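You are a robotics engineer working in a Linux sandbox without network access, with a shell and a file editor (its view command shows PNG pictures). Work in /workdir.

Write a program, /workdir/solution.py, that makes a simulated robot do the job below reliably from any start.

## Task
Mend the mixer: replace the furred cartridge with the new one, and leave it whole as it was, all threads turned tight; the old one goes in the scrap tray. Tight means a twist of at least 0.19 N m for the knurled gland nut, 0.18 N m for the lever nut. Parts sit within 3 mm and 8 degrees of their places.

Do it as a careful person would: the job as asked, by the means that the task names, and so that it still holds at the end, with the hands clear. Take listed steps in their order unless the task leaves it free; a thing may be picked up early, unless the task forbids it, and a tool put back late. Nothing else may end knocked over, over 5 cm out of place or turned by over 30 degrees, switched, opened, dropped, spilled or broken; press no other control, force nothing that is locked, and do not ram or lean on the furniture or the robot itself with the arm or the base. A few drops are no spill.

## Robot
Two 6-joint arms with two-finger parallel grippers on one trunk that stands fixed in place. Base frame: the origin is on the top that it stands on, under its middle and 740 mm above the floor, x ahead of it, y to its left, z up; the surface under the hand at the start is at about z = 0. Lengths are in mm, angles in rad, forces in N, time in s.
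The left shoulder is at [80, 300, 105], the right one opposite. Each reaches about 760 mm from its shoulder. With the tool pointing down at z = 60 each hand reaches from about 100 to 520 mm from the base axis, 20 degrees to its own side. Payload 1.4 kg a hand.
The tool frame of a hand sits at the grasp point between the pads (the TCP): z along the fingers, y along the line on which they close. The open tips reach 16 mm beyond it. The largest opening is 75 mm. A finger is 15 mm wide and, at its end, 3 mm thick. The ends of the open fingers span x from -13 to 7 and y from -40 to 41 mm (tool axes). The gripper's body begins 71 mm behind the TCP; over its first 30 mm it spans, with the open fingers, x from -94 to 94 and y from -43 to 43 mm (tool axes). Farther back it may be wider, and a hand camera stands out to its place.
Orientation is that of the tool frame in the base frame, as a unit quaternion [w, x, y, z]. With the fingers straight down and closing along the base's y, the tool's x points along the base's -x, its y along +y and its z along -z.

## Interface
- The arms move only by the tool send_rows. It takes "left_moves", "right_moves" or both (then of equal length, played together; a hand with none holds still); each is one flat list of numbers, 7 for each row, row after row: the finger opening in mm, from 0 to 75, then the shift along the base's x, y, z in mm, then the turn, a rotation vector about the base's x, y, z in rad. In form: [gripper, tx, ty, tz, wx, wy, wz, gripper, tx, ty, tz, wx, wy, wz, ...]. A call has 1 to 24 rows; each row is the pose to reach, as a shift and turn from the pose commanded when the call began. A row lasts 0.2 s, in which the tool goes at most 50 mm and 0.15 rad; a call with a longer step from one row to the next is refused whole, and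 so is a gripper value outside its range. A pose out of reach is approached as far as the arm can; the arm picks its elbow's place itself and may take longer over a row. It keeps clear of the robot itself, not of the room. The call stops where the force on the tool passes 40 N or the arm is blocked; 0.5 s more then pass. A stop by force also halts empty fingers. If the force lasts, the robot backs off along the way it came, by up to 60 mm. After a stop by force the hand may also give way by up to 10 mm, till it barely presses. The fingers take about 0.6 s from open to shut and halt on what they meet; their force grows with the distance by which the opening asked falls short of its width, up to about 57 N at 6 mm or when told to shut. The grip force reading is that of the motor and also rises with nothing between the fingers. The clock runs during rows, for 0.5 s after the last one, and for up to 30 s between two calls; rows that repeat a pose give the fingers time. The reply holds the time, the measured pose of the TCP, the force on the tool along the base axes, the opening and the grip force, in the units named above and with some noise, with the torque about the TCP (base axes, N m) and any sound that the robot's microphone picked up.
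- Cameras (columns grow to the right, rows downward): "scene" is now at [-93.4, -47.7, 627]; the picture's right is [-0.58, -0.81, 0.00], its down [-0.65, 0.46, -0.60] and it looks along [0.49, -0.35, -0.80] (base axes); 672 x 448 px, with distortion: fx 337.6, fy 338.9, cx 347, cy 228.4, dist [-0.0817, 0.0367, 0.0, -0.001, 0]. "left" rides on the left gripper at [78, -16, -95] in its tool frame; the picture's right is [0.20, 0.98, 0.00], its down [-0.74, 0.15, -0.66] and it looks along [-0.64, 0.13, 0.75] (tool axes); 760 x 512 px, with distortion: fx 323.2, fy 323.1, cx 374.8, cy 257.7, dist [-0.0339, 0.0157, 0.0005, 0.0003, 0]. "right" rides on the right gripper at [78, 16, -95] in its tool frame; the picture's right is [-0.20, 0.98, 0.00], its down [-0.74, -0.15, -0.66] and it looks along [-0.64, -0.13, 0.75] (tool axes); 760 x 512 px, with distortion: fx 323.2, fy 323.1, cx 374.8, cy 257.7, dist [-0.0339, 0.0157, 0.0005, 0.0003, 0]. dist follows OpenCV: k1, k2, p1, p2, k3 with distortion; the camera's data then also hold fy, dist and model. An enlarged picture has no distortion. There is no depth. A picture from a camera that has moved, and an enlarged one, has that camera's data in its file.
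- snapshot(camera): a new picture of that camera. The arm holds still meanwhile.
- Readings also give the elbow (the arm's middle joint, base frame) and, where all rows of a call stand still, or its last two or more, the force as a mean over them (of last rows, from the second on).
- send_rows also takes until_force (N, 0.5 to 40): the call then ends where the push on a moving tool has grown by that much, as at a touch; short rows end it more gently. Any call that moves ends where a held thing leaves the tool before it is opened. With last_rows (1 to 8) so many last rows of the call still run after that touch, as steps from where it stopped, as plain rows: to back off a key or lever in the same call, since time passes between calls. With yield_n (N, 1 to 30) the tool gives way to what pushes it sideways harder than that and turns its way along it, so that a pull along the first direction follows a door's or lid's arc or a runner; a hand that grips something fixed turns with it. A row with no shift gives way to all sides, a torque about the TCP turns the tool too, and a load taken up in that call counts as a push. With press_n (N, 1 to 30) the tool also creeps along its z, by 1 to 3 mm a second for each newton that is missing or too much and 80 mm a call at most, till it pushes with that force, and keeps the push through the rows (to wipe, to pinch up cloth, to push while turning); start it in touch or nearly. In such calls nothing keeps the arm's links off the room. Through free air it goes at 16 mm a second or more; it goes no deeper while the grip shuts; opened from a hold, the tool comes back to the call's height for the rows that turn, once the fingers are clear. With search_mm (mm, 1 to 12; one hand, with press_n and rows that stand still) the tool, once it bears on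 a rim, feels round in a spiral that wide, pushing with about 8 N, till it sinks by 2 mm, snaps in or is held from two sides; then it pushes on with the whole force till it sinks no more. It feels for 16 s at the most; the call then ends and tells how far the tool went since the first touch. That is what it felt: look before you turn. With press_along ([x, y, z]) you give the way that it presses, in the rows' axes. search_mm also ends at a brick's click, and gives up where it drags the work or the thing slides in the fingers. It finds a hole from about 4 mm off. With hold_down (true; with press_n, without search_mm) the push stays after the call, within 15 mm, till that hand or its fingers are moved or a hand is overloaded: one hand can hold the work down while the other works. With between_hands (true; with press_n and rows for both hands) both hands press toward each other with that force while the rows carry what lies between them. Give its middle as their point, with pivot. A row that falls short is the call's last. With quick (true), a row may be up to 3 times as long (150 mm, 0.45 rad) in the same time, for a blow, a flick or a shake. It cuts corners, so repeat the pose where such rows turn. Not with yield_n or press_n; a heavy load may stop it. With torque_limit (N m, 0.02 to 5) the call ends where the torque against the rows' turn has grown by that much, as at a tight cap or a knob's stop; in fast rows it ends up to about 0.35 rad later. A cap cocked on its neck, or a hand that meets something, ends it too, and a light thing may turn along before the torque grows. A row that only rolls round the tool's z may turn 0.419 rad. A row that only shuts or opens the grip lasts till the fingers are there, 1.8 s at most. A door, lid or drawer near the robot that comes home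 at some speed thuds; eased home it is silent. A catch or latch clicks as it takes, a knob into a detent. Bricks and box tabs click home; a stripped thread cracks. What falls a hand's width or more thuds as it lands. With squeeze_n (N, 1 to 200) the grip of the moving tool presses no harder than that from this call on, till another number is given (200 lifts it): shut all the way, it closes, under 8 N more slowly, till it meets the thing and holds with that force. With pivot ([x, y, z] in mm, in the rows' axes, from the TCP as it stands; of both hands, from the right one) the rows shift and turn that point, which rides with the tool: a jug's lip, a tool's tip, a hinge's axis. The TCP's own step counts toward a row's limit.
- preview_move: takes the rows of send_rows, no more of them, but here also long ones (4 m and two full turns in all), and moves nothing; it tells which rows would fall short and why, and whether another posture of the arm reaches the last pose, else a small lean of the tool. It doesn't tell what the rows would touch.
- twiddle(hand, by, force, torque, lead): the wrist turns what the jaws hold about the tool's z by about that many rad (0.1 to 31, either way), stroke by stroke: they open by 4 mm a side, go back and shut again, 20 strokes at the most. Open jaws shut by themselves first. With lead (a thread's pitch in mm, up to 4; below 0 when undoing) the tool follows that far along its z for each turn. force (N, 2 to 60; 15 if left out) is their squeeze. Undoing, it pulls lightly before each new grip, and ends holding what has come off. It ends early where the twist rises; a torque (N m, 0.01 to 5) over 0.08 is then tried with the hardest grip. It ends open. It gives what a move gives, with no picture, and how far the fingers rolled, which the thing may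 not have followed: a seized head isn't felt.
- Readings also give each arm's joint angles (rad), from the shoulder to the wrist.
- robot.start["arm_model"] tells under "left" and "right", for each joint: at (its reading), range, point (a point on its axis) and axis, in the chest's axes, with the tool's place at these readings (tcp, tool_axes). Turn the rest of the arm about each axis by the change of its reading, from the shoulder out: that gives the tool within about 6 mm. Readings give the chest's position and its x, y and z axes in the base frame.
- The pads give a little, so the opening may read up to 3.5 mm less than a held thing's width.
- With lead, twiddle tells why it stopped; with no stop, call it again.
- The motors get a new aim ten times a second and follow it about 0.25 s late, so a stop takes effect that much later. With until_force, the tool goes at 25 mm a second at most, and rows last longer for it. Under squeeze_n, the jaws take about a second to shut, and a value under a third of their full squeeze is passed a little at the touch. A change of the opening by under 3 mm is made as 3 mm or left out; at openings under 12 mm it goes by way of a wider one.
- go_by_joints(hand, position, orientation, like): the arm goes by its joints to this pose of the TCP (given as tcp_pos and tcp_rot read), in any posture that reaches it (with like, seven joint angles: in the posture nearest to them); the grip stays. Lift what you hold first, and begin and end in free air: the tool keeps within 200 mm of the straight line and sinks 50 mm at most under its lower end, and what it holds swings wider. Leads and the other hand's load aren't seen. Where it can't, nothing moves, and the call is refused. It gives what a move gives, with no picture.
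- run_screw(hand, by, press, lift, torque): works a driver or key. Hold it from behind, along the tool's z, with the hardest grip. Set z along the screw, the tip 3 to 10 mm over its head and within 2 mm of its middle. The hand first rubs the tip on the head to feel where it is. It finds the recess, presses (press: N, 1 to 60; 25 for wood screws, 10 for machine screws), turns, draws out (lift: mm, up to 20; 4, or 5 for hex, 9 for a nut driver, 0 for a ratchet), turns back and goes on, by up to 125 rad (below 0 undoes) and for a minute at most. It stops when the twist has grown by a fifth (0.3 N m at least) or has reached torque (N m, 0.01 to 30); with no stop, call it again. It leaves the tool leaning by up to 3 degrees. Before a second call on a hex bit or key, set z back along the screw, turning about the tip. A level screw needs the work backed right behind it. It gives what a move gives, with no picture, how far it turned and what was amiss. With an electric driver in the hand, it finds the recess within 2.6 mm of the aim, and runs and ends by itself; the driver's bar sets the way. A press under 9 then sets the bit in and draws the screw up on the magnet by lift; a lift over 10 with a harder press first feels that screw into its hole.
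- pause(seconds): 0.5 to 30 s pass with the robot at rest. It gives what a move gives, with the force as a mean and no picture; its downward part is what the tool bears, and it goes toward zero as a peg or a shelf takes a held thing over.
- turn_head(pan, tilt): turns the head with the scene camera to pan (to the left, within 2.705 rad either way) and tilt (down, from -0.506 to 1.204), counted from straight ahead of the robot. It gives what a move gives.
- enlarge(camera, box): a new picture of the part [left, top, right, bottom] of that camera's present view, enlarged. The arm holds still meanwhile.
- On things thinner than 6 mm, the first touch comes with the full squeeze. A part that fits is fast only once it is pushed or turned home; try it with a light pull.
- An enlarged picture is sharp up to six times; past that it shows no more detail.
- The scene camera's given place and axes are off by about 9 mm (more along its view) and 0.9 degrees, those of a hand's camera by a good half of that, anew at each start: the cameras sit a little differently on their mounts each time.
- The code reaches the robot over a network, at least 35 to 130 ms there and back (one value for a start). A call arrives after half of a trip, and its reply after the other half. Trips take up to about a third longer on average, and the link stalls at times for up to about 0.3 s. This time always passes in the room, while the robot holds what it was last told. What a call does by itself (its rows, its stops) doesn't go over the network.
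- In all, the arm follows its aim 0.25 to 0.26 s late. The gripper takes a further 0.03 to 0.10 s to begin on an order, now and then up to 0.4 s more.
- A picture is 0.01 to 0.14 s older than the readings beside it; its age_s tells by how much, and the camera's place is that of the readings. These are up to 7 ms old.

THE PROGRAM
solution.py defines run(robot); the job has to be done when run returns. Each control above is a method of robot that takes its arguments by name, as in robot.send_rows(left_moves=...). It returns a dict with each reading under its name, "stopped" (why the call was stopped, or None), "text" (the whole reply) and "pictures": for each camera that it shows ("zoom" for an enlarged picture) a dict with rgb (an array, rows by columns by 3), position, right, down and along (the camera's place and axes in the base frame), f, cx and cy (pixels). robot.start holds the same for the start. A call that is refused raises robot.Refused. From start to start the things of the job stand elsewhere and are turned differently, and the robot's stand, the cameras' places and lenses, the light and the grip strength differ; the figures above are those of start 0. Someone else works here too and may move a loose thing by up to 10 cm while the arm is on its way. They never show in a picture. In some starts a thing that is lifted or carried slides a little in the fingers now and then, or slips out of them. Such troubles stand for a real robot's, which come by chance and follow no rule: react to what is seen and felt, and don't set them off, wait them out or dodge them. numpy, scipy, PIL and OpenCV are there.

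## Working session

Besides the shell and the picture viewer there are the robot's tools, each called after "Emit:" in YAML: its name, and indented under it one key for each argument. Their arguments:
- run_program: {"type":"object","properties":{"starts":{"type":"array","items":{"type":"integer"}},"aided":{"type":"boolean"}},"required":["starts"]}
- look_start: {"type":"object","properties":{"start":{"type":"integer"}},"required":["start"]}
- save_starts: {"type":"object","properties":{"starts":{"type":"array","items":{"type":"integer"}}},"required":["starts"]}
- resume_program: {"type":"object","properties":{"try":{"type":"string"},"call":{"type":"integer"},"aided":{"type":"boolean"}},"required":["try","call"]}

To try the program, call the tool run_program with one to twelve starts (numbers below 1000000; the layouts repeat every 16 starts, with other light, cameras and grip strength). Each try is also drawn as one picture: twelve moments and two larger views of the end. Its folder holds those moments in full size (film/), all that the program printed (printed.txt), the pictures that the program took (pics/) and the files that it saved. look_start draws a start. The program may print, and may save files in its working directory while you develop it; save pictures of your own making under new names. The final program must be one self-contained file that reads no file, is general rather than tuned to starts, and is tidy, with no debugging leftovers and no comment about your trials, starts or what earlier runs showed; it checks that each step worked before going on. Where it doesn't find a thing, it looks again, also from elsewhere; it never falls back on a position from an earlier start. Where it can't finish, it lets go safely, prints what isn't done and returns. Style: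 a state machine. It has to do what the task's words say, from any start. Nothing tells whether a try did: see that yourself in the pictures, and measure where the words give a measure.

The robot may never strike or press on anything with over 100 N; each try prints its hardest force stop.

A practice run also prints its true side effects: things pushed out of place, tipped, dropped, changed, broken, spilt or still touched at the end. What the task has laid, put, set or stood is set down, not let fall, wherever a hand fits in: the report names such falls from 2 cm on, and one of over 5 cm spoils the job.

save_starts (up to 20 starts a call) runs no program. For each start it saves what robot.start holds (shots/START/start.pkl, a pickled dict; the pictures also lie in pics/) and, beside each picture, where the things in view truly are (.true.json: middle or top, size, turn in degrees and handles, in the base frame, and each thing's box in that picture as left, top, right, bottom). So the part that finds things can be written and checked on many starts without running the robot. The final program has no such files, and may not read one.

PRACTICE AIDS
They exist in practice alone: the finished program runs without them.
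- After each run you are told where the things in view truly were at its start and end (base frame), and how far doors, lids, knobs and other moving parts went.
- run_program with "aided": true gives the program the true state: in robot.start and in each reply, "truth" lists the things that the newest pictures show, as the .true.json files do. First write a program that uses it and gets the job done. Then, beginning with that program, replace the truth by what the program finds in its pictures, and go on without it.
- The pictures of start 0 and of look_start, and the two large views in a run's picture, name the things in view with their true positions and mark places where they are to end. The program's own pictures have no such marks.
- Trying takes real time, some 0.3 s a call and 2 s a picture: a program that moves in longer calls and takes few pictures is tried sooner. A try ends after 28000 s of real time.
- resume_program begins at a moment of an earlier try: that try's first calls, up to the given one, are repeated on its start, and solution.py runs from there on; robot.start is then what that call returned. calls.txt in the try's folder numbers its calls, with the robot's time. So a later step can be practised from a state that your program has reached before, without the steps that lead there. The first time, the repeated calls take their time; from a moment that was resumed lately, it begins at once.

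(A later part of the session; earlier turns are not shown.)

```bash
cd /workdir && cat src/f_sight.py src/g_bench.py
```

```text
# ---------------------------------------------------------------- looking about

CELL = 6.0           # spacing of the map of the table


def doubt(shift, lean, yaw, axes=np.eye(3)):
    """The covariance of a pose, from the doubt of its shifts along these axes, its lean and its yaw."""
    turned = np.kron(np.eye(2), axes)
    return turned @ np.diag(np.r_[shift, np.broadcast_to(lean, 2), yaw] ** 2) @ turned.T


def square_of_shifts(reach, step):
    ticks = np.arange(-reach, reach + step / 2, step)
    return block(ticks, ticks, (0,))


def distinct(poses, is_like):
    """These poses without the ones that are like an earlier one."""
    kept = []
    for pose in poses:
        kept += [pose] * (not any(is_like(pose, other) for other in kept))
    return kept


def same_place(a, b):
    return apart(a.p, b.p) < 20


def same_yaw(a, b):
    return abs(wrap(a.yaw - b.yaw)) < 0.45


def spacing(mask):
    """How far each of the table's cells is from the nearest one outside the mask."""
    return CELL * cv2.distanceTransform(mask.astype(np.uint8), cv2.DIST_L2, 5)


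def cover_balls(view, rows, margin):
    for row in rows:
        if (row[:3] - view.pose.p) @ view.pose.R[:, 2] > row[3]:
            view.cover(row[None, :3], row[3] + margin)


def board_in_scene(view, mixer):
    """The pose of the mixer's board, with its hot end on the left; None if the view doesn't show it."""
    score, pose = mixer.scan([view], vec(300, 0), 520, 5.0)
    if score < 0.55:
        return None
    ends = view.colours(view.pixels(pose(block((-3, 3), (-74, -70, -66, 66, 70, 74), (24,))))).reshape(2, 2, 3, 3).mean((0, 2))
    warmth = ends[:, 0] - ends[:, 2]
    return pose if warmth[1] > warmth[0] else pose @ Pose(R=turn_z(np.pi))


def sharpen_board(view, pose):
    def project(x, points):
        return view.pixels(pose.moved(vec(x[0], x[1], 0, 0, 0, x[2]))(points))

    x = Fit(view, project, BOARD_SHAPES[:1], np.diag([10, 10, 0.1]) ** 2, (12, 8, 5, 3), view.pixels_per_mm(pose.p)).x
    return pose.moved(vec(x[0], x[1], 0, 0, 0, x[2]))


def ribs_lie_crosswise(view, pose):
    """Whether the shading of the side that faces the camera shows a cartridge to be a quarter turn from this pose."""
    eye, across = pose.inverse()(view.pose.p), np.linspace(-1, 1, 25)
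    quarter = round(np.arctan2(eye[1], eye[0]) / (np.pi / 2))
    angles = quarter * np.pi / 2 + 0.24 * across
    strip = np.stack(np.broadcast_arrays(18.2 * np.cos(angles), 18.2 * np.sin(angles), np.arange(7.0, 21)[:, None]), -1)
    pixels = view.pixels(pose(strip))
    colours = view.colours(pixels)
    if (view.shows(pixels) & is_bluish(colours)).mean() < 0.9:
        return False
    shade = gaussian_filter1d(np.log(colours + 20).mean(0), 1, axis=0, mode='nearest')
    relief = shade - np.vander(across, 3) @ np.polyfit(across, shade, 2)
    print('ribs %.3f' % np.sqrt(np.mean(relief ** 2)), quarter)
    return (np.sqrt(np.mean(relief ** 2)) > 0.02) != quarter % 2


def standing(view, thing, pose, others, reach=8.0, swing=0.25):
    """Fits a thing that stands about at this pose; swing is the doubt of its yaw."""
    yaws = np.arange(-swing, swing + 0.01, 0.06) if thing.period > np.pi else [0]
    starts = thing.sweep(view, [pose @ Pose(R=turn_z(yaw)) for yaw in yaws], square_of_shifts(reach, 1.2), others)[:3]
    if thing.period == np.pi:
        pose = thing.sight(view, starts[0], doubt((2, 2, 2), 0.01, 0.001), (2, 1, 0.6), others).pose
        yaws = np.arange(-min(swing, 0.8), min(swing, 0.8), 0.05)
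        starts = thing.sweep(view, [pose @ Pose(R=turn_z(yaw)) for yaw in yaws], np.zeros((1, 3)), others, 0.35)[:1]
    spread = doubt((2, 2, 2), 0.01, 0.05 if thing.period else 0.001)
    seen = [thing.sight(view, start, spread, (2, 1.2, 0.7, 0.5), others) for start in starts + [pose]]
    return max(seen[:-1] if thing.period == np.pi else seen, key=lambda sighting: sighting.edges)


def lying(view, part, pose, others, reach):
    """Fits a toppled part. It may lean, and it is seen from postures of the hand in which distances are less certain."""
    turns = block((0,), (-0.1, 0, 0.1), (-0.24, -0.12, 0, 0.12, 0.24)) if part.period else np.zeros((1, 3))
    shifts = np.vstack([square_of_shifts(reach, 1.5) + depth * unit(pose.p - view.pose.p) for depth in (-9, 0, 9)])
    starts = part.sweep(view, [pose.swung(pose.R @ v, pose(UP * part.hold)) for v in turns], shifts, others)[:3]
    spread = doubt((3, 3, 3), (0.01, 0.06), 0.1 if part.period else 0.001, pose.R)
    return max((part.sight(view, start, spread, (2, 1.2, 0.7, 0.5), others) for start in starts), key=lambda seen: seen.edges)


def resting(view, part, pose, others, reach, swing):
    return lying(view, part, pose, others, reach) if part.righted else standing(view, part, pose, others, reach, swing)


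def candidates(view, part, places):
    """Poses of a part round these places; those at which its edges fit the view best come first."""
    yaws = np.arange(0, 2 * np.pi, 4.5 / apart(part.corners, 0).max()) if part.period > np.pi else [(part.pose or Pose()).yaw]
    poses = [Pose(place, turn_z(yaw)) @ part.rest for place in places for yaw in yaws]
    return part.sweep(view, poses, square_of_shifts(22, 2), blur=1.5)


def upright(pose):
    return Pose(pose.p, turn_z(pose.yaw))


# ---------------------------------------------------------------- what is known, and what follows from it

TOP = 123.0          # height of the cartridge's stud when it is seated
SAFE = 95.0          # height at which the hand passes over loose parts
STEEP = 0.7          # pitch of the hand, either way, between which it rights a toppled part
PITCHES = (-0.2, -0.3, -0.1, -0.4, -0.5, -0.6, -0.75, -0.9)
ROLLS = np.arange(-1.8, 1.81, 0.2)


def best_option(options, clearance, enough=22.0):
    """The merit and the choice of the best pair of a cost and a choice; merit is clearance less cost."""
    best = (-1000.0, None)
    for cost, choice in sorted(options, key=lambda option: option[0]):
        if enough - cost <= best[0]:
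            break
        gap = clearance(choice)
        if gap > 2 and min(gap, enough) - cost > best[0]:
            best = (min(gap, enough) - cost, choice)
    return best


def carriage(part, grip):
    """The tool's pose over the place at which it sets a part down. Rather than lay the hand flat, the part leans on its rim."""
    tool = grip.inverse()
    lean = Pose(R=turn(-max(pitch_of(tool) - STEEP, 0) * tool.R[:, 1]))
    return lean.raised(-lean(part.corners)[:, 2].min()) @ tool


class Bench:
    """Where things are, and the choice of poses for the working arm.

    `stack` lists the parts on the mixer from the bottom up, and `wanted` those that it is to end with.
    `grip` is the pose of the held part in the tool's frame. `free` tells for each of the table's `cells`
    how far it lies inside the bare mat.
    """

    def __init__(self, robot):
        self.link = Link(robot)
        self.arms = [Arm(self.link, hand) for hand in SIDE]
        self.mixer, self.tray, self.leaflet, self.bottle = mixer_body(), scrap_tray(), leaflet(), bottle()
        self.parts = mixer_parts()
        *self.stack, self.new = self.parts
        self.old, self.wanted = self.stack[0], [self.new, *self.stack[1:]]
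        self.postures = [posture for part in self.parts for posture in part.postures]
        self.room = Room()
        self.room.things += [self.mixer, self.tray, self.leaflet, self.bottle, *self.postures]
        self.arm = self.held = self.grip = self.cells = self.free = None

    def held_pose(self):
        return self.arm.pose() @ self.grip

    def load(self):
        return self.held and (self.held, self.grip)

    def span(self):
        return self.arm.width if self.held else 75

    def near(self, part, point, radius=130):
        """The other parts round a point, and the mixer's body if it is there."""
        return [thing for thing in [self.mixer, *self.postures]
                if thing not in part.whole.postures and thing.pose and apart(thing.pose.p, point) < radius]

    def toppled(self):
        return next((part for part in self.postures if part.righted and part.pose), None)

    def seat(self, part):
        """Where a part belongs; what goes on the spindle goes where the spindle is."""
        board = self.mixer.pose
        if part is self.new or part.pitch > 1 or self.new not in self.stack:
            return board.raised(part.seat)
        axis = self.new.pose([0, 0, part.seat - self.new.seat])
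        return Pose([*axis[:2], part.seat], turn_z(board.yaw + part.period / (2 * np.pi) * wrap(self.new.pose.yaw - board.yaw, np.pi)))

    def floor_under(self, point):
        """The point below this one on the table or on the mixer's board."""
        on_board = self.mixer.solids[0].distance(self.mixer.pose.inverse()(point) * [1, 1, 0] + 5 * UP) < 0
        return point * [1, 1, 0] + 10 * on_board * UP

    def tray_places(self):
        middle = self.tray.pose.p * [1, 1, 0] + 4 * UP
        return [Pose(middle + self.tray.pose.R @ shift) for shift in [np.zeros(3), *block((-18, 18), (-18, 18), (0,))]]

    def clear_height(self, part):
        """How far a part rises from its seat to be clear of what is left of the mixer."""
        return 10 + (56 if part in (self.old, self.new) else TOP) - part.seat

    def hover_height(self, part):
        return max(part.pose.p[2] + part.height, TOP * (part in self.stack)) + 16

    def facing(self, part, tool=None):
        """The yaw of the hand, within half a turn of the line between the arm's foot and a part."""
        ahead = self.arm.azimuth(part.pose.p)
        return ahead + wrap(heading(tool or self.arm.pose()) - ahead)

    def awkwardness(self, arm):
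        base = arm_base(arm.hand)
        cost = abs(apart(self.mixer.pose.p, base) - 330)
        cost += sum(0.5 * max(apart(thing.pose.p, base) - 480, 0) for thing in (self.tray, self.new) if thing.pose)
        return cost + (100 if self.leaflet.pose and self.leaflet.distance(base) < 200 else 0)

    def is_free(self, tool):
        away = apart(tool.p, arm_base(self.arm.hand)) > 175
        return away and self.room.clearance(self.arm, [tool], self.span(), load=self.load()) > 15

    def vantage(self, point, height, extent, roll=0.0):
        """A free pose from which the hand's camera sees the table so far round this point, or as much as it can."""
        yaw, best = self.arm.azimuth(point) + roll, max(extent - 65 + 0.23 * height, 0)
        tools = (hand_at(point * [1, 1, 0] + turn_z(yaw) @ vec(-back, 0, height), yaw, pitch)
                 for back in best + vec(0, -25, 35, -50, 80, -75, 140, 210) for pitch in (-0.2, -0.3, -0.45))
        return next(filter(self.is_free, tools), None)

    def lookout(self, aside):
        """A free pose high above the table, turned so far from the mixer toward the arm's own side."""
        yaw = self.arm.azimuth(self.mixer.pose.p) + SIDE[self.arm.hand] * aside
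        tools = (hand_at(arm_base(self.arm.hand) + turn_z(yaw) @ vec(out, 0, height), yaw, pitch)
                 for out, height, pitch in ((215, 190, -0.22), (215, 190, -0.35), (235, 220, -0.5)))
        return next(filter(self.is_free, tools), None)

    def choose_hand(self, part, places, grip, but):
        """The merit of the best way to set a part, held so, at one of these places, and the part's pose then.

        On the mixer a round part is turned as it was, if the hand can do that; a toppled part is laid ready to be righted."""
        on_mixer = self.mixer in but
        rises = (0, max(self.clear_height(part), TOP + 16 - part.seat - part.hold)) if on_mixer else (0, 45, SAFE)
        carried = carriage(part, grip)
        facing, options = heading(carried), []
        for index, place in enumerate(places):
            ahead = self.arm.azimuth(place.p)
            exact = on_mixer and not part.pitch
            yaws = [(0, place.yaw + yaw) for yaw in part.twins()] * exact
            yaws += [(6 * exact, yaw) for yaw in ahead + ROLLS - facing] * (not (exact and part.period))
            options += [(cost + 4 * abs(wrap(yaw + facing - ahead)) + 3 * (index > 0), Pose(place.p, turn_z(yaw))) for cost, yaw in yaws]

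        def clearance(pose):
            tools = [(pose @ carried).raised(rise) for rise in rises]
            if part.righted and pitch_of(carried) < 0:
                tools += [pose @ hand_at(UP * (part.hold + rise), 0, -STEEP) for rise in rises]
            return self.room.clearance(self.arm, tools, part.opening, [part, *but], 0.03)

        return best_option(options, clearance)

    def place_for(self, places, but):
        pose = self.choose_hand(self.held, places, self.grip, but)[1]
        if not pose:
            raise Trouble(f'the {self.held.name}, as it is held, cannot be brought to its place')
        return pose

    def choose_grasp(self, part, places=()):
        """The yaw and pitch for taking a part so that it can be lifted clear and, if possible, set at one of these places."""
        on_mixer = part in self.stack
        but = [self.mixer, *self.stack] if on_mixer else [part]
        rise = max(self.clear_height(part) * on_mixer, self.hover_height(part) - part.pose.p[2] - part.hold, 30)
        pinch = part.pose(UP * part.hold)
        ahead = self.arm.azimuth(pinch)
        rolls = wrap(part.pose.yaw - ahead + vec(0, np.pi)) if part.period > np.pi else ROLLS
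        lean = self.turning_pitch(part) if part.pitch and on_mixer else PITCHES[0]
        options = [(4 * abs(roll) + 25 * abs(pitch - lean), (ahead + roll, pitch)) for roll in rolls for pitch in PITCHES]

        def clearance(grasp):
            tool = hand_at(pinch, *grasp)
            here = self.room.clearance(self.arm, [tool, tool.raised(rise)], part.opening, but)
            if here < 0 or not places:
                return here
            there = [self.tray] if part is self.old else [self.mixer, *self.stack]
            return min(here, self.choose_hand(part, places, tool.inverse() @ part.pose, there)[0] + 3)

        grasp = best_option(options, clearance)[1]
        if not (grasp or places):
            raise Trouble(f'the hand cannot get at the {part.name}')
        return grasp or self.choose_grasp(part)

    def righting_grasp(self, part):
        """The yaw and pitch for taking a toppled part from its top end, with the hand leaning far back; None if there is no room."""
        ahead = self.arm.azimuth(part.pose.p)
        rolls = [wrap(part.pose.yaw - ahead)] if part.period else ROLLS
        options = [(4 * abs(roll) + 50 * less, (ahead + roll, less - STEEP)) for roll in rolls for less in (0, 0.1)]

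        def clearance(grasp):
            tool = hand_at(part.pose(UP * part.hold), *grasp)
            return self.room.clearance(self.arm, [tool, tool.raised(part.height + 16)], part.opening, [part])

        return best_option(options, clearance)[1]

    def arc(self, nut, pitch, yaw):
        """The range of yaws round this one in which the hand can turn a nut."""
        pinch, ends = self.mixer.pose(UP * (nut.seat + nut.hold)), [yaw, yaw]

        def is_free(yaw):
            tools = [hand_at(pinch + UP * dz, yaw, pitch) for dz in (-1, 5)]
            return self.room.clearance(self.arm, tools, nut.opening, [self.mixer, *self.stack], 0.08) > 15

        for i, step in enumerate((-0.1, 0.1)):
            while abs(ends[i] - self.arm.azimuth(pinch)) < 2.5 and is_free(ends[i] + step):
                ends[i] += step
        return ends

    def turning_pitch(self, nut):
        """The pitch of the hand that gives long strokes at a nut."""
        ahead = self.arm.azimuth(self.mixer.pose.p)
        return max((-0.2, -0.3, -0.4), key=lambda pitch: np.ptp(self.arc(nut, pitch, ahead)) + 3 * pitch)

    def parking_place(self, part):
        """A free place on the mat, near the mixer and well apart from everything else."""
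        cells, free = self.cells[::2, ::2].reshape(-1, 3), self.free[::2, ::2].ravel()
        middle = part.corners.mean(0) * [1, 1, 0] * (part.period > np.pi)
        radius, out = apart(part.corners, middle).max(), apart(cells, arm_base(self.arm.hand))
        gap = np.min([thing.distance(cells + 8 * UP) - 25 * (thing in (self.new, self.bottle, self.room.post))
                      for thing in self.room.standing([self.room.table])], axis=0) - radius
        cost = apart(cells, self.mixer.pose.p) + 4 * np.maximum(55 - gap, 0)
        cost += 2 * np.maximum(np.abs(out - 320) - 55, 0) + 4 * np.maximum(130 - cells[:, 0], 0)
        usable = np.flatnonzero((free > radius + 14) & (gap > 22) & (out > 190) & (out < 460))
        for index in usable[np.argsort(cost[usable])][:400:2]:
            yaw = self.arm.azimuth(cells[index]) - heading(self.grip.inverse())
            merit, pose = self.choose_hand(part, [Pose(cells[index] - turn_z(yaw) @ middle)], self.grip, [])
            if merit > 12:
                return pose
        raise Trouble(f'there is no place for the {part.name}')
```

```bash
cd /workdir && cat src/h_watch.py src/i_hands.py
```

```text
# ---------------------------------------------------------------- going to look

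class Watch(Bench):
    """Takes the hand through free air, and keeps what is known up to date from the cameras.

    A `lost` part has slipped away, or is not seen where it was.
    """

    def __init__(self, robot):
        super().__init__(robot)
        self.scene, self.lost = Eye(self.link, 'scene'), None

    def withdraw(self, level):
        """Raises the hand straight, as far as it can go, till it and what it holds are at this level."""
        arm = self.arm
        lowest = self.held_pose().p[2] if self.held else arm.pinch()[2]
        for height in np.arange(level - lowest, 8, -8):
            if joint_room(arm.solve(arm.pose().raised(height))) > 0.03:
                arm.rise(height)
                break

    def travel(self, tool, opening=75.0):
        """Takes the hand to a pose; unless it holds a part, it opens so far on the way."""
        arm = self.arm
        if apart(tool.p, arm.pose().p) > 70:
            self.withdraw(SAFE)
        arm.opening = arm.opening if self.held else opening
        arm.follow(self.room.route(arm, arm.reach(tool), max(arm.opening, arm.width), self.load()))
        arm.check_arrival(tool)

    def visit(self, tools):
        """Takes the hand to each of these poses that exists, in turn."""
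        for tool in filter(None, tools):
            self.travel(tool)
            yield tool

    def tour(self, point):
        """Takes the hand to see a point's surroundings from several sides, and then the whole table."""
        yield from self.visit(self.vantage(point, height, 100, roll) for roll, height in ((0, 150), (-0.8, 150), (0.8, 150)))
        yield from self.visit(map(self.lookout, (-1.1, -0.3, 0.6, 1.5)))

    def look_at_scene(self, points=None, pan=None):
        if pan is not None:
            self.link.call('turn_head', pan=pan, tilt=0.95)
        view = self.scene.take(None, points, margin=20)
        for arm in self.arms:
            cover_balls(view, arm.balls(), 8)
        return view

    def look_past_held(self):
        view = self.arm.look()
        if self.held:
            view.cover(self.held_pose()(self.held.corners), 3)
        return view

    def look_for_strangers(self, margin, but=()):
        """A picture with all known things but the board blanked out, and the cells at which it shows no mat."""
        view = self.look_past_held()
        for thing in self.room.standing([self.room.table, *but]):
            for solid in thing.solids[thing is self.mixer:]:
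                view.cover(thing.pose(solid.corners), margin)
        pixels = view.pixels(self.cells + 6 * UP)
        return view, view.shows(pixels) & ~is_mat(view.colours(pixels))

    def is_crowded(self, point):
        """Whether something has come onto the mat near this point; its place no longer counts as free."""
        strange = self.look_for_strangers(10)[1] & (self.free > 15) & (apart(self.cells, point) < 75)
        print('strange', strange.sum())
        if strange.sum() < 4:
            return False
        self.free = np.minimum(self.free, spacing(~strange) - 20)
        return True

    def spot(self, views, thing, least, step, yaws=None):
        """Notes where a thing is, by its colours, if the views show it."""
        score, pose = thing.scan(views, vec(300, -50), 680, step, yaws)
        if score > least:
            thing.pose = pose
        return score > least

    def map_table(self, views):
        """Notes where the views show bare mat."""
        ticks = np.arange(-600, 601, CELL)
        self.cells = (arm_base(self.arm.hand) + block(ticks, ticks, (0,))).reshape(len(ticks), -1, 3)
        mat = np.any([view.shows(view.pixels(self.cells)) & is_mat(view.colours(view.pixels(self.cells))) for view in views], axis=0)
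        if self.leaflet.pose:
            mat &= self.leaflet.pose.inverse()(self.cells)[..., 0] < 60
        mat = cv2.medianBlur(mat.astype(np.uint8), 3) > 0
        self.free = spacing(mat) - spacing(~mat)

    def find(self, part, swing=0.1, reach=9.0):
        """Notes the exact pose of a part on the table; it counts as lost if an enlarged picture doesn't show it about where it was."""
        view = self.arm.look(part.pose(part.corners), margin=40)
        seen = resting(view, part, part.pose, self.near(part, part.pose.p), reach, swing)
        if not part.is_borne_out(view, seen):
            self.lost = part
            raise Trouble(f'the {part.name} is not where it was')
        crosswise = part is self.new and ribs_lie_crosswise(view, seen.pose)
        part.pose = seen.pose @ Pose(R=turn_z(np.pi / 2 * crosswise))

    def is_hidden(self, part, point, tool):
        """Whether a part at this point would be out of the hand camera's view, or behind something, with the tool here."""
        camera, view, middle = tool @ self.arm.mount(), self.arm.eye.first, point + UP * part.height / 2
        gap = min(thing.distance(np.linspace(middle, camera.p, 30)).min() for thing in self.room.standing(part.whole.postures))
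        return gap < 8 or not view.shows(view.pixels(middle, camera), 40)

    def close_looks(self, part, point):
        """Takes the hand to see a part at this point of the table from one side after another."""
        height, extent = max(part.height + 45, SAFE), np.abs(part.corners[:, :2]).max() + 10
        tools = filter(None, (self.vantage(point, height, extent, roll) for roll in (0, -0.8, 0.8, -1.5, 1.5)))
        return self.visit(sorted(tools, key=lambda tool: self.is_hidden(part, point, tool)))

    def locate(self, part):
        next(self.close_looks(part, part.pose.p), None)
        self.find(part, part.swing, 18.0)

    def examine(self, part, point, stands):
        """The posture and the pose of a part near this point, as judged from these stands of the hand; None if it isn't there."""
        others, guesses, scores, found = self.near(part, point), [], 0, None
        extent = max(apart(posture.corners, 0).max() for posture in part.postures)
        for _ in stands:
            view = self.arm.look(point + drum(extent + 15, 0, part.height, 8))
            guesses = guesses or [(posture, pose) for posture in part.postures
                                  for pose in distinct(candidates(view, posture, [point]), same_yaw)]
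            sightings = [resting(view, posture, pose, others, 9.0, posture.swing) for posture, pose in guesses]
            scores = scores + np.array([seen.edges for seen in sightings])
            best, seen = guesses[scores.argmax()][0], sightings[scores.argmax()]
            print('examine', ['%d %.1f %.2f' % (part.postures.index(g[0]), s.pose.yaw, s.edges) for g, s in zip(guesses, sightings) if s.edges > 0.4], seen.pose.p)
            if not best.is_borne_out(view, seen) or any(other.distance(seen.pose(best.solids[0].core)).min() < -2 for other in others):
                return None
            found = best, seen.pose
        return found

    def clues(self, part, last):
        """Points at which a part may be: under its last one, and then wherever something strange on the table looks like it."""
        yield self.floor_under(last)
        for tool in self.tour(last):
            view, strange = self.look_for_strangers(6, part.postures)
            strange = self.cells[strange & (self.free > -40)]
            tiles = [self.floor_under(tile) for tile in last + square_of_shifts(600, 40) if (apart(strange, tile) < 45).sum() > 2]
            poses = [pose for posture in part.postures for pose in distinct(candidates(view, posture, tiles), same_place)[:2]]
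            glimpses = [self.examine(part, self.floor_under(pose.p), [tool]) for pose in distinct(poses, same_place)]
            yield from (self.floor_under(pose.p) for _, pose in filter(None, glimpses))

    def search(self, part, last):
        """Whether a part can be found on the table; notes its posture and its pose."""
        for point in self.clues(part, last):
            found = self.examine(part, point, itertools.islice(self.close_looks(part, point), 2))
            if found:
                found[0].put_at(found[1])
                return True
        return False

    def find_on_mixer(self, part):
        """Whether a part that has slipped is caught on the mixer; notes its pose."""
        seat, rise = Pose(self.seat(part).p, turn_z(part.pose.yaw)), self.clear_height(part)
        leans = [seat.swung(lean, seat(UP * part.hold)) for lean in square_of_shifts(0.3, 0.1)]
        shifts, others = block((-1.5, 0, 1.5), (-1.5, 0, 1.5), np.arange(0, rise - 5)), [self.mixer, *self.stack]
        for _ in self.visit(self.vantage(seat.p, TOP + 35, 0, roll) for roll in (0, 0.8)):
            self.see_board()
            view = self.arm.look(seat(np.vstack([part.corners, part.corners + UP * rise])))
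            for start in part.sweep(view, leans, shifts, others)[:3]:
                seen = part.sight(view, start, doubt((1.5, 1.5, 1.5), 0.04, 0.05), (1.5, 1, 0.6, 0.4), others)
                print('on mixer', '%.2f' % seen.edges, seen.pose.minus(seat))
                if part.is_borne_out(view, seen):
                    part.pose = upright(seen.pose)
                    return True
        return False

    def see_tray(self):
        """Notes the tray's place if the hand's camera shows it; returns that view."""
        view = self.look_past_held()
        score, pose = self.tray.scan([view], self.tray.pose.p, 240, 3.0)
        print('tray %.2f' % score, pose.p - self.tray.pose.p)
        if score < 0.35:
            return None
        self.tray.pose = pose
        return view

    def find_tray(self):
        for _ in self.tour(self.tray.pose.p):
            view = self.see_tray()
            if view:
                return view
        raise Trouble('the scrap tray was not found')

    def tray_is_filled(self):
        view = self.find_tray()
        pixels = view.pixels(self.tray.pose(square_of_shifts(40, 4) + 10 * UP))
        print('filled %.2f' % (view.shows(pixels) & ~is_red(view.colours(pixels))).mean())
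        return (view.shows(pixels) & ~is_red(view.colours(pixels))).mean() > 0.12

    def see_board(self, view=None):
        """Corrects the hand's place from what shows of the mixer's board."""
        view = view or self.look_past_held()
        blind = view.blind.copy()
        for thing in [self.mixer, *self.stack]:
            for solid in thing.solids[2 * (thing is self.mixer):]:
                view.cover(thing.pose(solid.corners), 2)
        seen = self.arm.see_board(view, self.mixer.pose)
        view.blind = blind
        return seen

    def has_slipped(self):
        """Whether the held part is gone; over the mixer, the fingers may have shut on the spindle instead."""
        over = self.arm.pinch() - self.mixer.pose.p
        return self.arm.width < (self.held.width - 6 if apart(over, 0) < 15 and over[2] < TOP + 10 else 3.5)

    def check_hold(self):
        """Sees how the held part lies in the fingers; tells whether that shows."""
        arm, part = self.arm, self.held
        if self.has_slipped():
            raise Trouble(f'the {part.name} slipped out')
        view = arm.look(self.held_pose()(part.corners), margin=30)
        tool, pose = arm.pose(), self.held_pose()
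        axes = turn_z(heading(tool))
        leans = [pose.swung(axes[:, 1] * lean, tool(PINCH)) for lean in np.arange(-0.42, 0.43, 0.06)]
        swept = part.sweep(view, leans, block(np.arange(-7, 8), (0,), np.arange(-16, 8)) @ axes.T)[0]
        spread = doubt((1.5, 0.5, 1.5), (0.01, 0.03), 0.04 if part.period else 0.001, axes)
        kept, moved = (part.sight(view, start, spread, (1.5, 1, 0.6, 0.4), self.stack) for start in (pose, swept))
        seen = moved if moved.edges > kept.edges + 0.08 else kept
        if seen.edges > 0.4:
            self.grip = tool.inverse() @ seen.pose
        return seen.edges > 0.4


# ---------------------------------------------------------------- handling the parts

class Hands(Watch):
    """The motions that touch a part."""

    def approach(self, part, yaw, pitch):
        """Brings the open fingers round a part, looking at it from above and from close by."""
        arm = self.arm
        self.travel(hand_at(np.r_[part.pose.p[:2], self.hover_height(part)], yaw, pitch), part.opening)
        for close in (False, True):
            if part in self.stack:
                self.see_board()
            else:
                self.find(part, reach=6.0 if close else 10.0)
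            if part.period > np.pi:
                yaw += wrap(part.pose.yaw - yaw, np.pi)
            tool = hand_at(part.pose(UP * part.hold), yaw, pitch)
            if not close:
                arm.settle(tool.raised(arm.pose().p[2] - tool.p[2]), 2.0, 3)
                arm.slide(tool)
        arm.settle(tool, 0.7)

    def close_on(self, part):
        arm = self.arm
        if abs(arm.grip(0, part.squeeze) - part.width + 1) > 3.5:
            raise Trouble(f'the fingers missed the {part.name}')
        across = arm.pose().R[:, 1]
        self.grip = arm.pose().inverse() @ part.pose.moved(across * (across @ (arm.pinch() - part.pose(UP * part.hold))))

    def take_up(self, part):
        self.held, self.arm.burden, part.pose = part, part.weight, None
        self.stack = [other for other in self.stack if other is not part]

    def pick_up(self, part, grasp):
        self.approach(part, *grasp)
        self.close_on(part)
        self.take_up(part)
        self.arm.rise(25)
        self.check_hold()

    def give_over(self, pose):
        """Notes that the held part now stands by itself, at this pose."""
        self.held.pose, self.held, self.arm.burden = pose, None, 0.0

    def leave_on_mixer(self, pose):
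        part = self.held
        self.give_over(pose)
        self.stack.append(part)
        part.wound, part.tight = 0.0, not part.pitch

    def is_caught(self):
        """Whether the held part is on the mixer still."""
        if not self.held:
            return False
        over = self.held_pose().p - self.seat(self.held).p
        return apart(over, 0) < 10 and over[2] < self.clear_height(self.held) - 9

    def let_go(self, part):
        self.arm.bear(rows=1)
        self.arm.grip(part.opening)

    def back_off(self, part):
        self.arm.rise(self.hover_height(part) - 2 - self.arm.pinch()[2])

    def pull(self, part, most):
        """Pulls at the top part, harder by steps up to so many N, and takes it up if it comes."""
        arm, start = self.arm, self.arm.pose()
        push = done = 0.0
        while push <= most:
            arm.slide(start.raised(done + 7), 8, push=push + part.weight)
            gained, done = arm.pose().p[2] - start.p[2] - done, arm.pose().p[2] - start.p[2]
            if done > 4.5 + push / 2 and (arm.force[2] > -8 or done > part.gates[-1] + 3):
                self.take_up(part)
                return True
            push += 3.0 * (gained < 2)
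        arm.bear()
        return False

    def yaws_to(self, nut, yaw):
        return np.linspace(self.facing(nut), yaw, int(abs(yaw - self.facing(nut)) / 0.1) + 2)[1:]

    def swing(self, nut, yaw, pitch):
        """Swings the open hand round a nut to this yaw."""
        tools = [hand_at(nut.pose(UP * nut.hold), y, pitch) for y in self.yaws_to(nut, yaw)]
        self.arm.follow([self.arm.reach(tool) for tool in tools], swing=0.24)
        return tools[-1]

    def regrip(self, nut, yaw, pitch):
        self.let_go(nut)
        tool = self.swing(nut, yaw, pitch)
        self.see_board()
        self.arm.settle(tool, 1.2, 4)
        self.close_on(nut)

    def screw(self, nut, yaw, push, lead=1.0):
        """Turns the gripped nut till the hand faces this yaw, following its thread."""
        arm, first = self.arm, self.facing(nut)
        angles = self.yaws_to(nut, yaw) - self.facing(nut, nut.pose @ self.grip.inverse())
        poses = [nut.pose.moved(vec(0, 0, max(lead * nut.pitch * angle / (2 * np.pi), nut.seat - nut.pose.p[2]), 0, 0, angle))
                 for angle in angles]
        arm.follow([arm.reach(pose @ self.grip.inverse()) for pose in poses], swing=0.12, push=push)
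        nut.pose, nut.wound = poses[-1], nut.wound + first - self.facing(nut)

    def hold_over(self, place, height):
        """The pose of the tool that holds the part so far above a place."""
        return (place @ carriage(self.held, self.grip)).raised(height)

    def pass_gate(self, seat, gate):
        """Lowers the held part through a narrow place, trying round about if it lands on the rim."""
        arm, part = self.arm, self.held
        shifts = np.vstack([np.zeros((2, 3)), circle(0.9, 0, 4), circle(1.8, 0, 5)])
        for attempt, (shift, twist) in enumerate(zip(shifts, itertools.cycle((0, 0, 0.05, -0.05)))):
            arm.slide(self.hold_over(seat, gate + 4), 8)
            if attempt or gate == part.gates[0]:
                self.see_board()
                self.check_hold()
            tool = self.hold_over(seat.moved(np.r_[shift, 0, 0, twist * (part.period > 0)]), 0)
            arm.settle(tool.raised(gate + 3), 0.4)
            arm.rise(tool.p[2] + gate - 5 - arm.pose().p[2], 3)
            print('gate', gate, attempt, '%.1f' % (arm.pose().p[2] - tool.p[2]), arm.pose().minus(tool) * [1, 1, 0, 57, 57, 57], arm.force)
            if arm.pose().p[2] < tool.p[2] + gate - 2:
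                return
        raise Trouble(f'the {part.name} does not go on')

    def press_home(self, seat):
        """Presses the held part down, harder by steps, till it is at its seat; the lever needs a firm push."""
        arm, tool = self.arm, self.hold_over(seat, 0)
        for push in np.arange(0, 33, 4):
            arm.slide(tool.raised(-2), 5, push=-push)
            print('press', push, '%.1f' % (arm.pose().p[2] - tool.p[2]), arm.pose().minus(tool) * [1, 1, 0, 57, 57, 57], arm.force)
            if arm.pose().p[2] < tool.p[2] + 1.0 and push >= self.held.push:
                break

    def set_down(self, place):
        """Lowers the held part from above a place till it stands, and lets go."""
        arm, part = self.arm, self.held
        arm.slide(self.hold_over(place, 32), 20)
        self.check_hold()
        tool = self.hold_over(place, 0)
        arm.slide(tool.raised(6), 8)
        for depth in (3, 7, 11):
            arm.slide(tool.raised(-depth), 4)
            if arm.pose().p[2] > tool.p[2] - depth + 2.5:
                break
        standing_at = upright(self.held_pose())
        standing_at.p[2] = np.clip(standing_at.p[2], place.p[2] - 6, place.p[2] + 6)
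        self.give_over(standing_at @ part.rest)
        self.let_go(part)
        self.back_off(part)
```

```bash
cd /workdir && cat src/j_job.py src/z_main.py
```

```text
# ---------------------------------------------------------------- the job

TIGHT = 0.32         # N m, beyond the wrist's own friction
MOST_TROUBLES = 20


class Job(Hands):
    """The state machine. Each state is a method that returns the next one.

    `chores` are states that are due before all else. The top part is `askew` if it has to come off again;
    the held part is `fumbled` if it has to be put down and gripped anew.
    """

    def __init__(self, robot):
        super().__init__(robot)
        self.chores = [self.find_mixer, self.make_way, self.calibrate, self.survey]
        self.scrapped = self.askew = self.fumbled = False

    def run(self):
        state, troubles = self.decide, 0
        while state:
            try:
                state = state()
            except Trouble as trouble:
                print(f'{state.__name__}: {trouble}')
                troubles += 1
                state = self.recover if troubles < MOST_TROUBLES else self.give_up

    def decide(self):
        """Chooses the next state from where the parts are."""
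        if self.chores:
            return self.chores[0]
        if self.held is self.old and not self.fumbled:
            return self.scrap
        if self.held:
            return self.fit if self.scrapped and not self.fumbled else self.park
        if self.lost:
            return self.hunt
        if self.toppled():
            return self.right
        if self.undoing() or (self.stack and not self.stack[-1].tight):
            return self.take_hold
        return self.finish if self.scrapped and self.stack == self.wanted else self.fetch

    def undoing(self):
        return self.askew or self.old in self.stack

    def chore_done(self):
        self.chores.pop(0)
        return self.decide

    # States that prepare.

    def find_mixer(self):
        for pan in None, 0.0, -0.6, 0.6:
            view = self.look_at_scene(pan=pan)
            board = board_in_scene(view, self.mixer)
            if board:
                break
        else:
            raise Trouble('the mixer was not found')
        self.mixer.pose = board = sharpen_board(self.look_at_scene(board(BOARD_CORNERS)), board)
        for part in self.stack:
            part.pose = board.raised(part.seat)
        self.spot([view], self.leaflet, 0.3, 7.0, board.yaw + np.arange(-0.7, 0.7, 0.03))
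        self.spot([view], self.tray, 0.4, 5.0)
        self.spot([view], self.new, 0.2, 4.0, [0])
        self.spot([view], self.bottle, 0.2, 6.0)
        self.arm = min(self.arms, key=self.awkwardness)
        return self.chore_done

    def make_way(self):
        """Folds the idle arm away."""
        idle = next(arm for arm in self.arms if arm is not self.arm)

        def merit(tool):
            return min(self.room.clearance(idle, [tool], 75), 60) + 0.3 * min(np.linalg.norm(tool.p - self.mixer.pose.p), 420)

        yaws = SIDE[idle.hand] * np.arange(0, 1.7, 0.2)
        tool = max((hand_at(arm_base(idle.hand) + turn_z(yaw) @ vec(215, 0, 200), yaw, -0.25) for yaw in yaws), key=merit)
        idle.follow(self.room.route(idle, idle.reach(tool), 75))
        self.room.things.append(fixture('idle arm', Balls(idle.balls() + [0, 0, 0, 15])))
        return self.chore_done

    def calibrate(self):
        """Learns where the hand truly is from its fingers, the board and the lever nut, seen from several sides."""
        arm, nut, fingers, views = self.arm, self.stack[-1], False, 0
        stands = (0, 185), (-0.8, 172), (-1.5, 162), (0, 160), (0.8, 172), (1.5, 162)
        for _ in self.visit(self.vantage(self.mixer.pose.p, height, 100, roll) for roll, height in stands):
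            fingers = fingers or arm.see_fingers()
            view = arm.look()
            if self.see_board(view):
                views += 1
                seen = standing(view, nut, nut.pose, (), 5.0)
                if nut.is_borne_out(view, seen):
                    arm.see_point(view, seen.pose(UP * nut.hold), nut.pose(UP * nut.hold))
        if not fingers or views < 2:
            raise Trouble('the hand camera could not be calibrated')
        shift = arm.error[6:9] * [1, 1, 0]
        arm.error[6:9] -= shift
        for thing in self.mixer, self.tray, self.leaflet, self.bottle, *self.parts:
            thing.pose = thing.pose and thing.pose.moved(-shift)
        return self.chore_done

    def survey(self):
        """Looks over the table for the tray, the new cartridge and free places."""
        close, far = [], []
        for asides, pan in ((-0.3, 0.6, 1.5), None), ((2.1, 1.05), -0.9), ((0.15, -1.1), 0.9):
            close += [self.arm.look() for _ in self.visit(map(self.lookout, asides))]
            far.append(self.look_at_scene(pan=pan))
            for thing, least, step, yaws in (self.tray, 0.4, 4.0, None), (self.new, 0.2, 3.0, [0]), (self.bottle, 0.3, 5.0, None):
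                if not self.spot(close, thing, least, step, yaws):
                    self.spot(far, thing, least, step, yaws)
            if close and self.tray.pose and self.new.pose:
                self.map_table(close + far)
                return self.chore_done
        raise Trouble('the scrap tray or the new cartridge was not found')

    # States that take the mixer apart.

    def take_hold(self):
        """Grips the top part of the mixer."""
        part = self.stack[-1]
        self.approach(part, *self.choose_grasp(part, self.tray_places() if part is self.old else ()))
        self.close_on(part)
        if not part.pitch:
            return self.pull_off
        return self.undo if self.undoing() else self.tighten

    def undo(self):
        """Unscrews a nut in strokes, of which the last ends where the hand can rise; a light pull tells if it is free."""
        nut = self.stack[-1]
        middle, pitch = self.choose_grasp(nut)
        low, high = self.arc(nut, pitch, middle)
        nut.tight = False
        for _ in range(10):
            left = max(nut.wound + 1.2, 0) - (middle - self.facing(nut))
            strokes = np.ceil(left / max(high - low, 0.1))
            for _ in range(int(strokes)):
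                self.screw(nut, high, -1.0)
                self.regrip(nut, high - left / strokes, pitch)
            self.screw(nut, middle, -1.0)
            if self.pull(nut, 6):
                return self.lift_clear
            self.regrip(nut, low, pitch)
        raise Trouble(f'the {nut.name} does not come off')

    def pull_off(self):
        part = self.stack[-1]
        if not self.pull(part, 34):
            raise Trouble(f'the {part.name} is stuck')
        return self.lift_clear

    def lift_clear(self):
        part, self.askew = self.held, False
        clear = Pose(self.seat(part).p + UP * self.clear_height(part), upright(self.held_pose()).R)
        self.arm.slide(self.hold_over(clear, 0), 8)
        self.check_hold()
        self.withdraw(clear.p[2] + 4)
        if self.is_caught():
            raise Trouble(f'the {part.name} does not come clear')
        return self.decide

    def park(self):
        """Stands the held part on the mat, at a place that is seen to be free."""
        part, place = self.held, self.parking_place(self.held)
        self.travel(self.hold_over(place, SAFE))
        if not self.is_crowded(place.p):
            self.set_down(place)
            self.lost, self.fumbled = part if self.fumbled else None, False
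        return self.decide

    def scrap(self):
        """Stands the furred cartridge in the tray."""
        self.find_tray()
        place = self.place_for(self.tray_places(), [self.tray])
        self.travel(self.hold_over(place, SAFE))
        self.see_tray()
        if np.abs(self.tray.pose.inverse()(place.p)[:2]).max() > 34:
            raise Trouble('the scrap tray is not where it was')
        self.chores.append(self.check_tray)
        self.set_down(place)
        return self.decide

    def check_tray(self):
        self.scrapped = not self.held and self.tray_is_filled()
        self.lost = None if self.held or self.scrapped else self.old
        return self.chore_done

    # States that put it together.

    def fetch(self):
        """Takes up the part that is due from the table."""
        part = self.wanted[len(self.stack)] if self.scrapped else self.old
        self.locate(part)
        if self.is_crowded(part.pose.p):
            for other in self.near(part, part.pose.p, 190):
                if other not in (self.mixer, self.old, *self.stack):
                    self.locate(other)
            self.locate(part)
        self.pick_up(part, self.choose_grasp(part, [self.seat(part)] if self.scrapped else self.tray_places()))
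        return self.decide

    def fit(self):
        """Lowers the held part onto the mixer."""
        arm, part = self.arm, self.held
        seat = self.place_for([self.seat(part)], [self.mixer, *self.stack])
        self.travel(self.hold_over(seat, self.clear_height(part)))
        self.see_board()
        if not self.check_hold():
            raise Trouble(f'the {part.name} has shifted in the fingers')
        arm.settle(self.hold_over(seat, self.clear_height(part)), 1.5, 3)
        for gate in part.gates:
            self.pass_gate(seat, gate)
        if part.pitch:
            arm.slide(self.hold_over(seat, 3 * part.pitch - 3), 4)
        else:
            self.press_home(seat)
        self.leave_on_mixer(Pose(np.r_[seat.p[:2], self.held_pose().p[2]], seat.R))
        if part.pitch:
            return self.start_thread
        self.chores.append(self.check_seat)
        self.let_go(part)
        self.back_off(part)
        return self.decide

    def start_thread(self):
        """Turns the nut back on its thread's start, so that the first stroke forward is a long one."""
        nut = self.stack[-1]
        self.screw(nut, self.arc(nut, pitch_of(self.arm.pose()), self.facing(nut))[1], -1.0, 0.0)
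        nut.wound = 0.0
        return self.tighten

    def tighten(self):
        """Screws a nut on in steps that shorten as the twist grows."""
        arm, nut = self.arm, self.stack[-1]
        middle, pitch = self.choose_grasp(nut)
        low, high = self.arc(nut, pitch_of(arm.pose()), self.facing(nut))
        drag, twist, before = [0.06], 0.0, 0.0
        while twist < TIGHT or before < 0.5 * TIGHT:
            if nut.wound > THREAD + 4 * np.pi:
                self.askew, nut.wound = True, 0.0
                raise Trouble(f'the {nut.name} does not get tight')
            step = np.clip(0.8 * (TIGHT - twist), 0.05, 0.25)
            if self.facing(nut) - step < low:
                low, high = self.arc(nut, pitch, middle)
                self.regrip(nut, high, pitch)
            self.screw(nut, self.facing(nut) - step, -2.0)
            before, twist = twist, arm.torque[2] - np.median(drag)
            print('%.2f:%.2f:%.1f' % (nut.wound, arm.torque[2], arm.pinch()[2] - nut.hold - nut.seat), end=' ')
            if twist < 0.1:
                drag.append(arm.torque[2])
        if nut.wound < THREAD - 2 * np.pi:
            self.askew = True
            raise Trouble(f'the {nut.name} jams before it is home')
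        nut.tight = True
        self.chores.append(self.check_seat)
        self.let_go(nut)
        self.swing(nut, middle, pitch)
        self.back_off(nut)
        return self.decide

    def check_seat(self):
        """Sees from above that the top part sits at its height, and where the spindle stands."""
        part = self.stack[-1]
        self.see_board()
        view = self.arm.look(self.mixer.pose(drum(34, part.seat, max(TOP, part.seat + part.height), 8)))
        seen = standing(view, part, part.pose, self.near(part, part.pose.p), 3.0, 0.07)
        spindle = standing(view, self.new, self.new.pose, self.near(self.new, part.pose.p), 2.5, 0.07)
        if spindle.edges > 0.6 and abs(spindle.pose.p[2] - self.new.seat) < 2.5:
            self.new.pose = upright(spindle.pose)
        print('seat', part.name, seen.pose.minus(self.mixer.pose.raised(part.seat)) * [1, 1, 1, 57, 57, 57], '%.2f' % seen.edges,
              'spindle', spindle.pose.minus(self.mixer.pose.raised(34)) * [1, 1, 1, 57, 57, 57], '%.2f' % spindle.edges)
        if seen.edges > 0.5:
            part.pose = upright(seen.pose)
        self.chore_done()
        if part.pose.p[2] > part.seat + 2.5:
            self.askew = True
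            raise Trouble(f'the {part.name} is not home')
        return self.decide

    def finish(self):
        next(self.visit(map(self.lookout, (0.5, 1.0, -0.5, 0.0))), None)
        print('The mixer is mended.')

    # States for when a step has not worked.

    def recover(self):
        """Takes the strain off the hand and draws it back; a part that is caught on the mixer is left there."""
        arm = self.arm
        if not arm:
            return self.decide
        arm.bear()
        if self.held and self.has_slipped():
            self.lost, last = self.held, self.held_pose()
            self.give_over(Pose(self.floor_under(last.p), turn_z(last.yaw)) @ self.lost.rest)
        elif self.fumbled and self.is_caught():
            self.askew = True
            self.leave_on_mixer(upright(self.held_pose()))
        self.fumbled = bool(self.held)
        if not self.held:
            arm.grip(max(arm.opening, arm.width + 18))
        self.withdraw(TOP + 22 if apart(arm.pinch(), self.mixer.pose.p) < 60 else SAFE)
        if self.is_caught():
            raise Trouble(f'the {self.held.name} is caught on the mixer')
        if arm.adrift:
            arm.resume_aim()
        return self.decide

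    def hunt(self):
        """Looks for the lost part: on the mixer, in the tray or on the table."""
        part, last = self.lost.whole, self.lost.pose.p
        if part.pose and apart(last, self.mixer.pose.p) < 30 and self.find_on_mixer(part):
            self.stack.append(part)
            self.askew, part.wound = True, 0.0
        elif part is self.old and self.tray_is_filled():
            self.scrapped = True
            part.put_at(self.tray_places()[0])
        elif not self.search(part, last):
            raise Trouble(f'the {part.name} was not found')
        self.lost = None
        return self.decide

    def right(self):
        """Takes up a toppled part, to set it down turned by a quarter; if the hand cannot lean to it, it is laid elsewhere first."""
        part = self.toppled()
        grasp, self.fumbled = self.righting_grasp(part), True
        if grasp and not part.period:
            part.pose = Pose(part.pose.p, turn_z(grasp[0]))
        self.pick_up(part, grasp or self.choose_grasp(part))
        if grasp:
            self.held, self.grip = part.righted, self.grip @ part.frame
        return self.decide

    def give_up(self):
        """Lets go safely and tells what is left to do."""
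        for step in self.recover, self.put_by, self.recover, self.put_by:
            try:
                step()
            except Trouble as trouble:
                print(f'give_up: {trouble}')
        left = ['the furred cartridge is not in the tray'] * (not self.scrapped)
        left += [f'the {part.name} is not fitted' for part in self.wanted if part not in self.stack]
        left += [f'the {part.name} is not tight' for part in self.stack if not part.tight]
        left += [f'the {part.name} is not home' for part in self.stack[-1:] if self.askew]
        print('Not done:', '; '.join(left) or 'the hand is not known to be clear')

    def put_by(self):
        """Parks the part that is still held, if any."""
        while self.held:
            self.park()


def run(robot):
    Job(robot).run()
```

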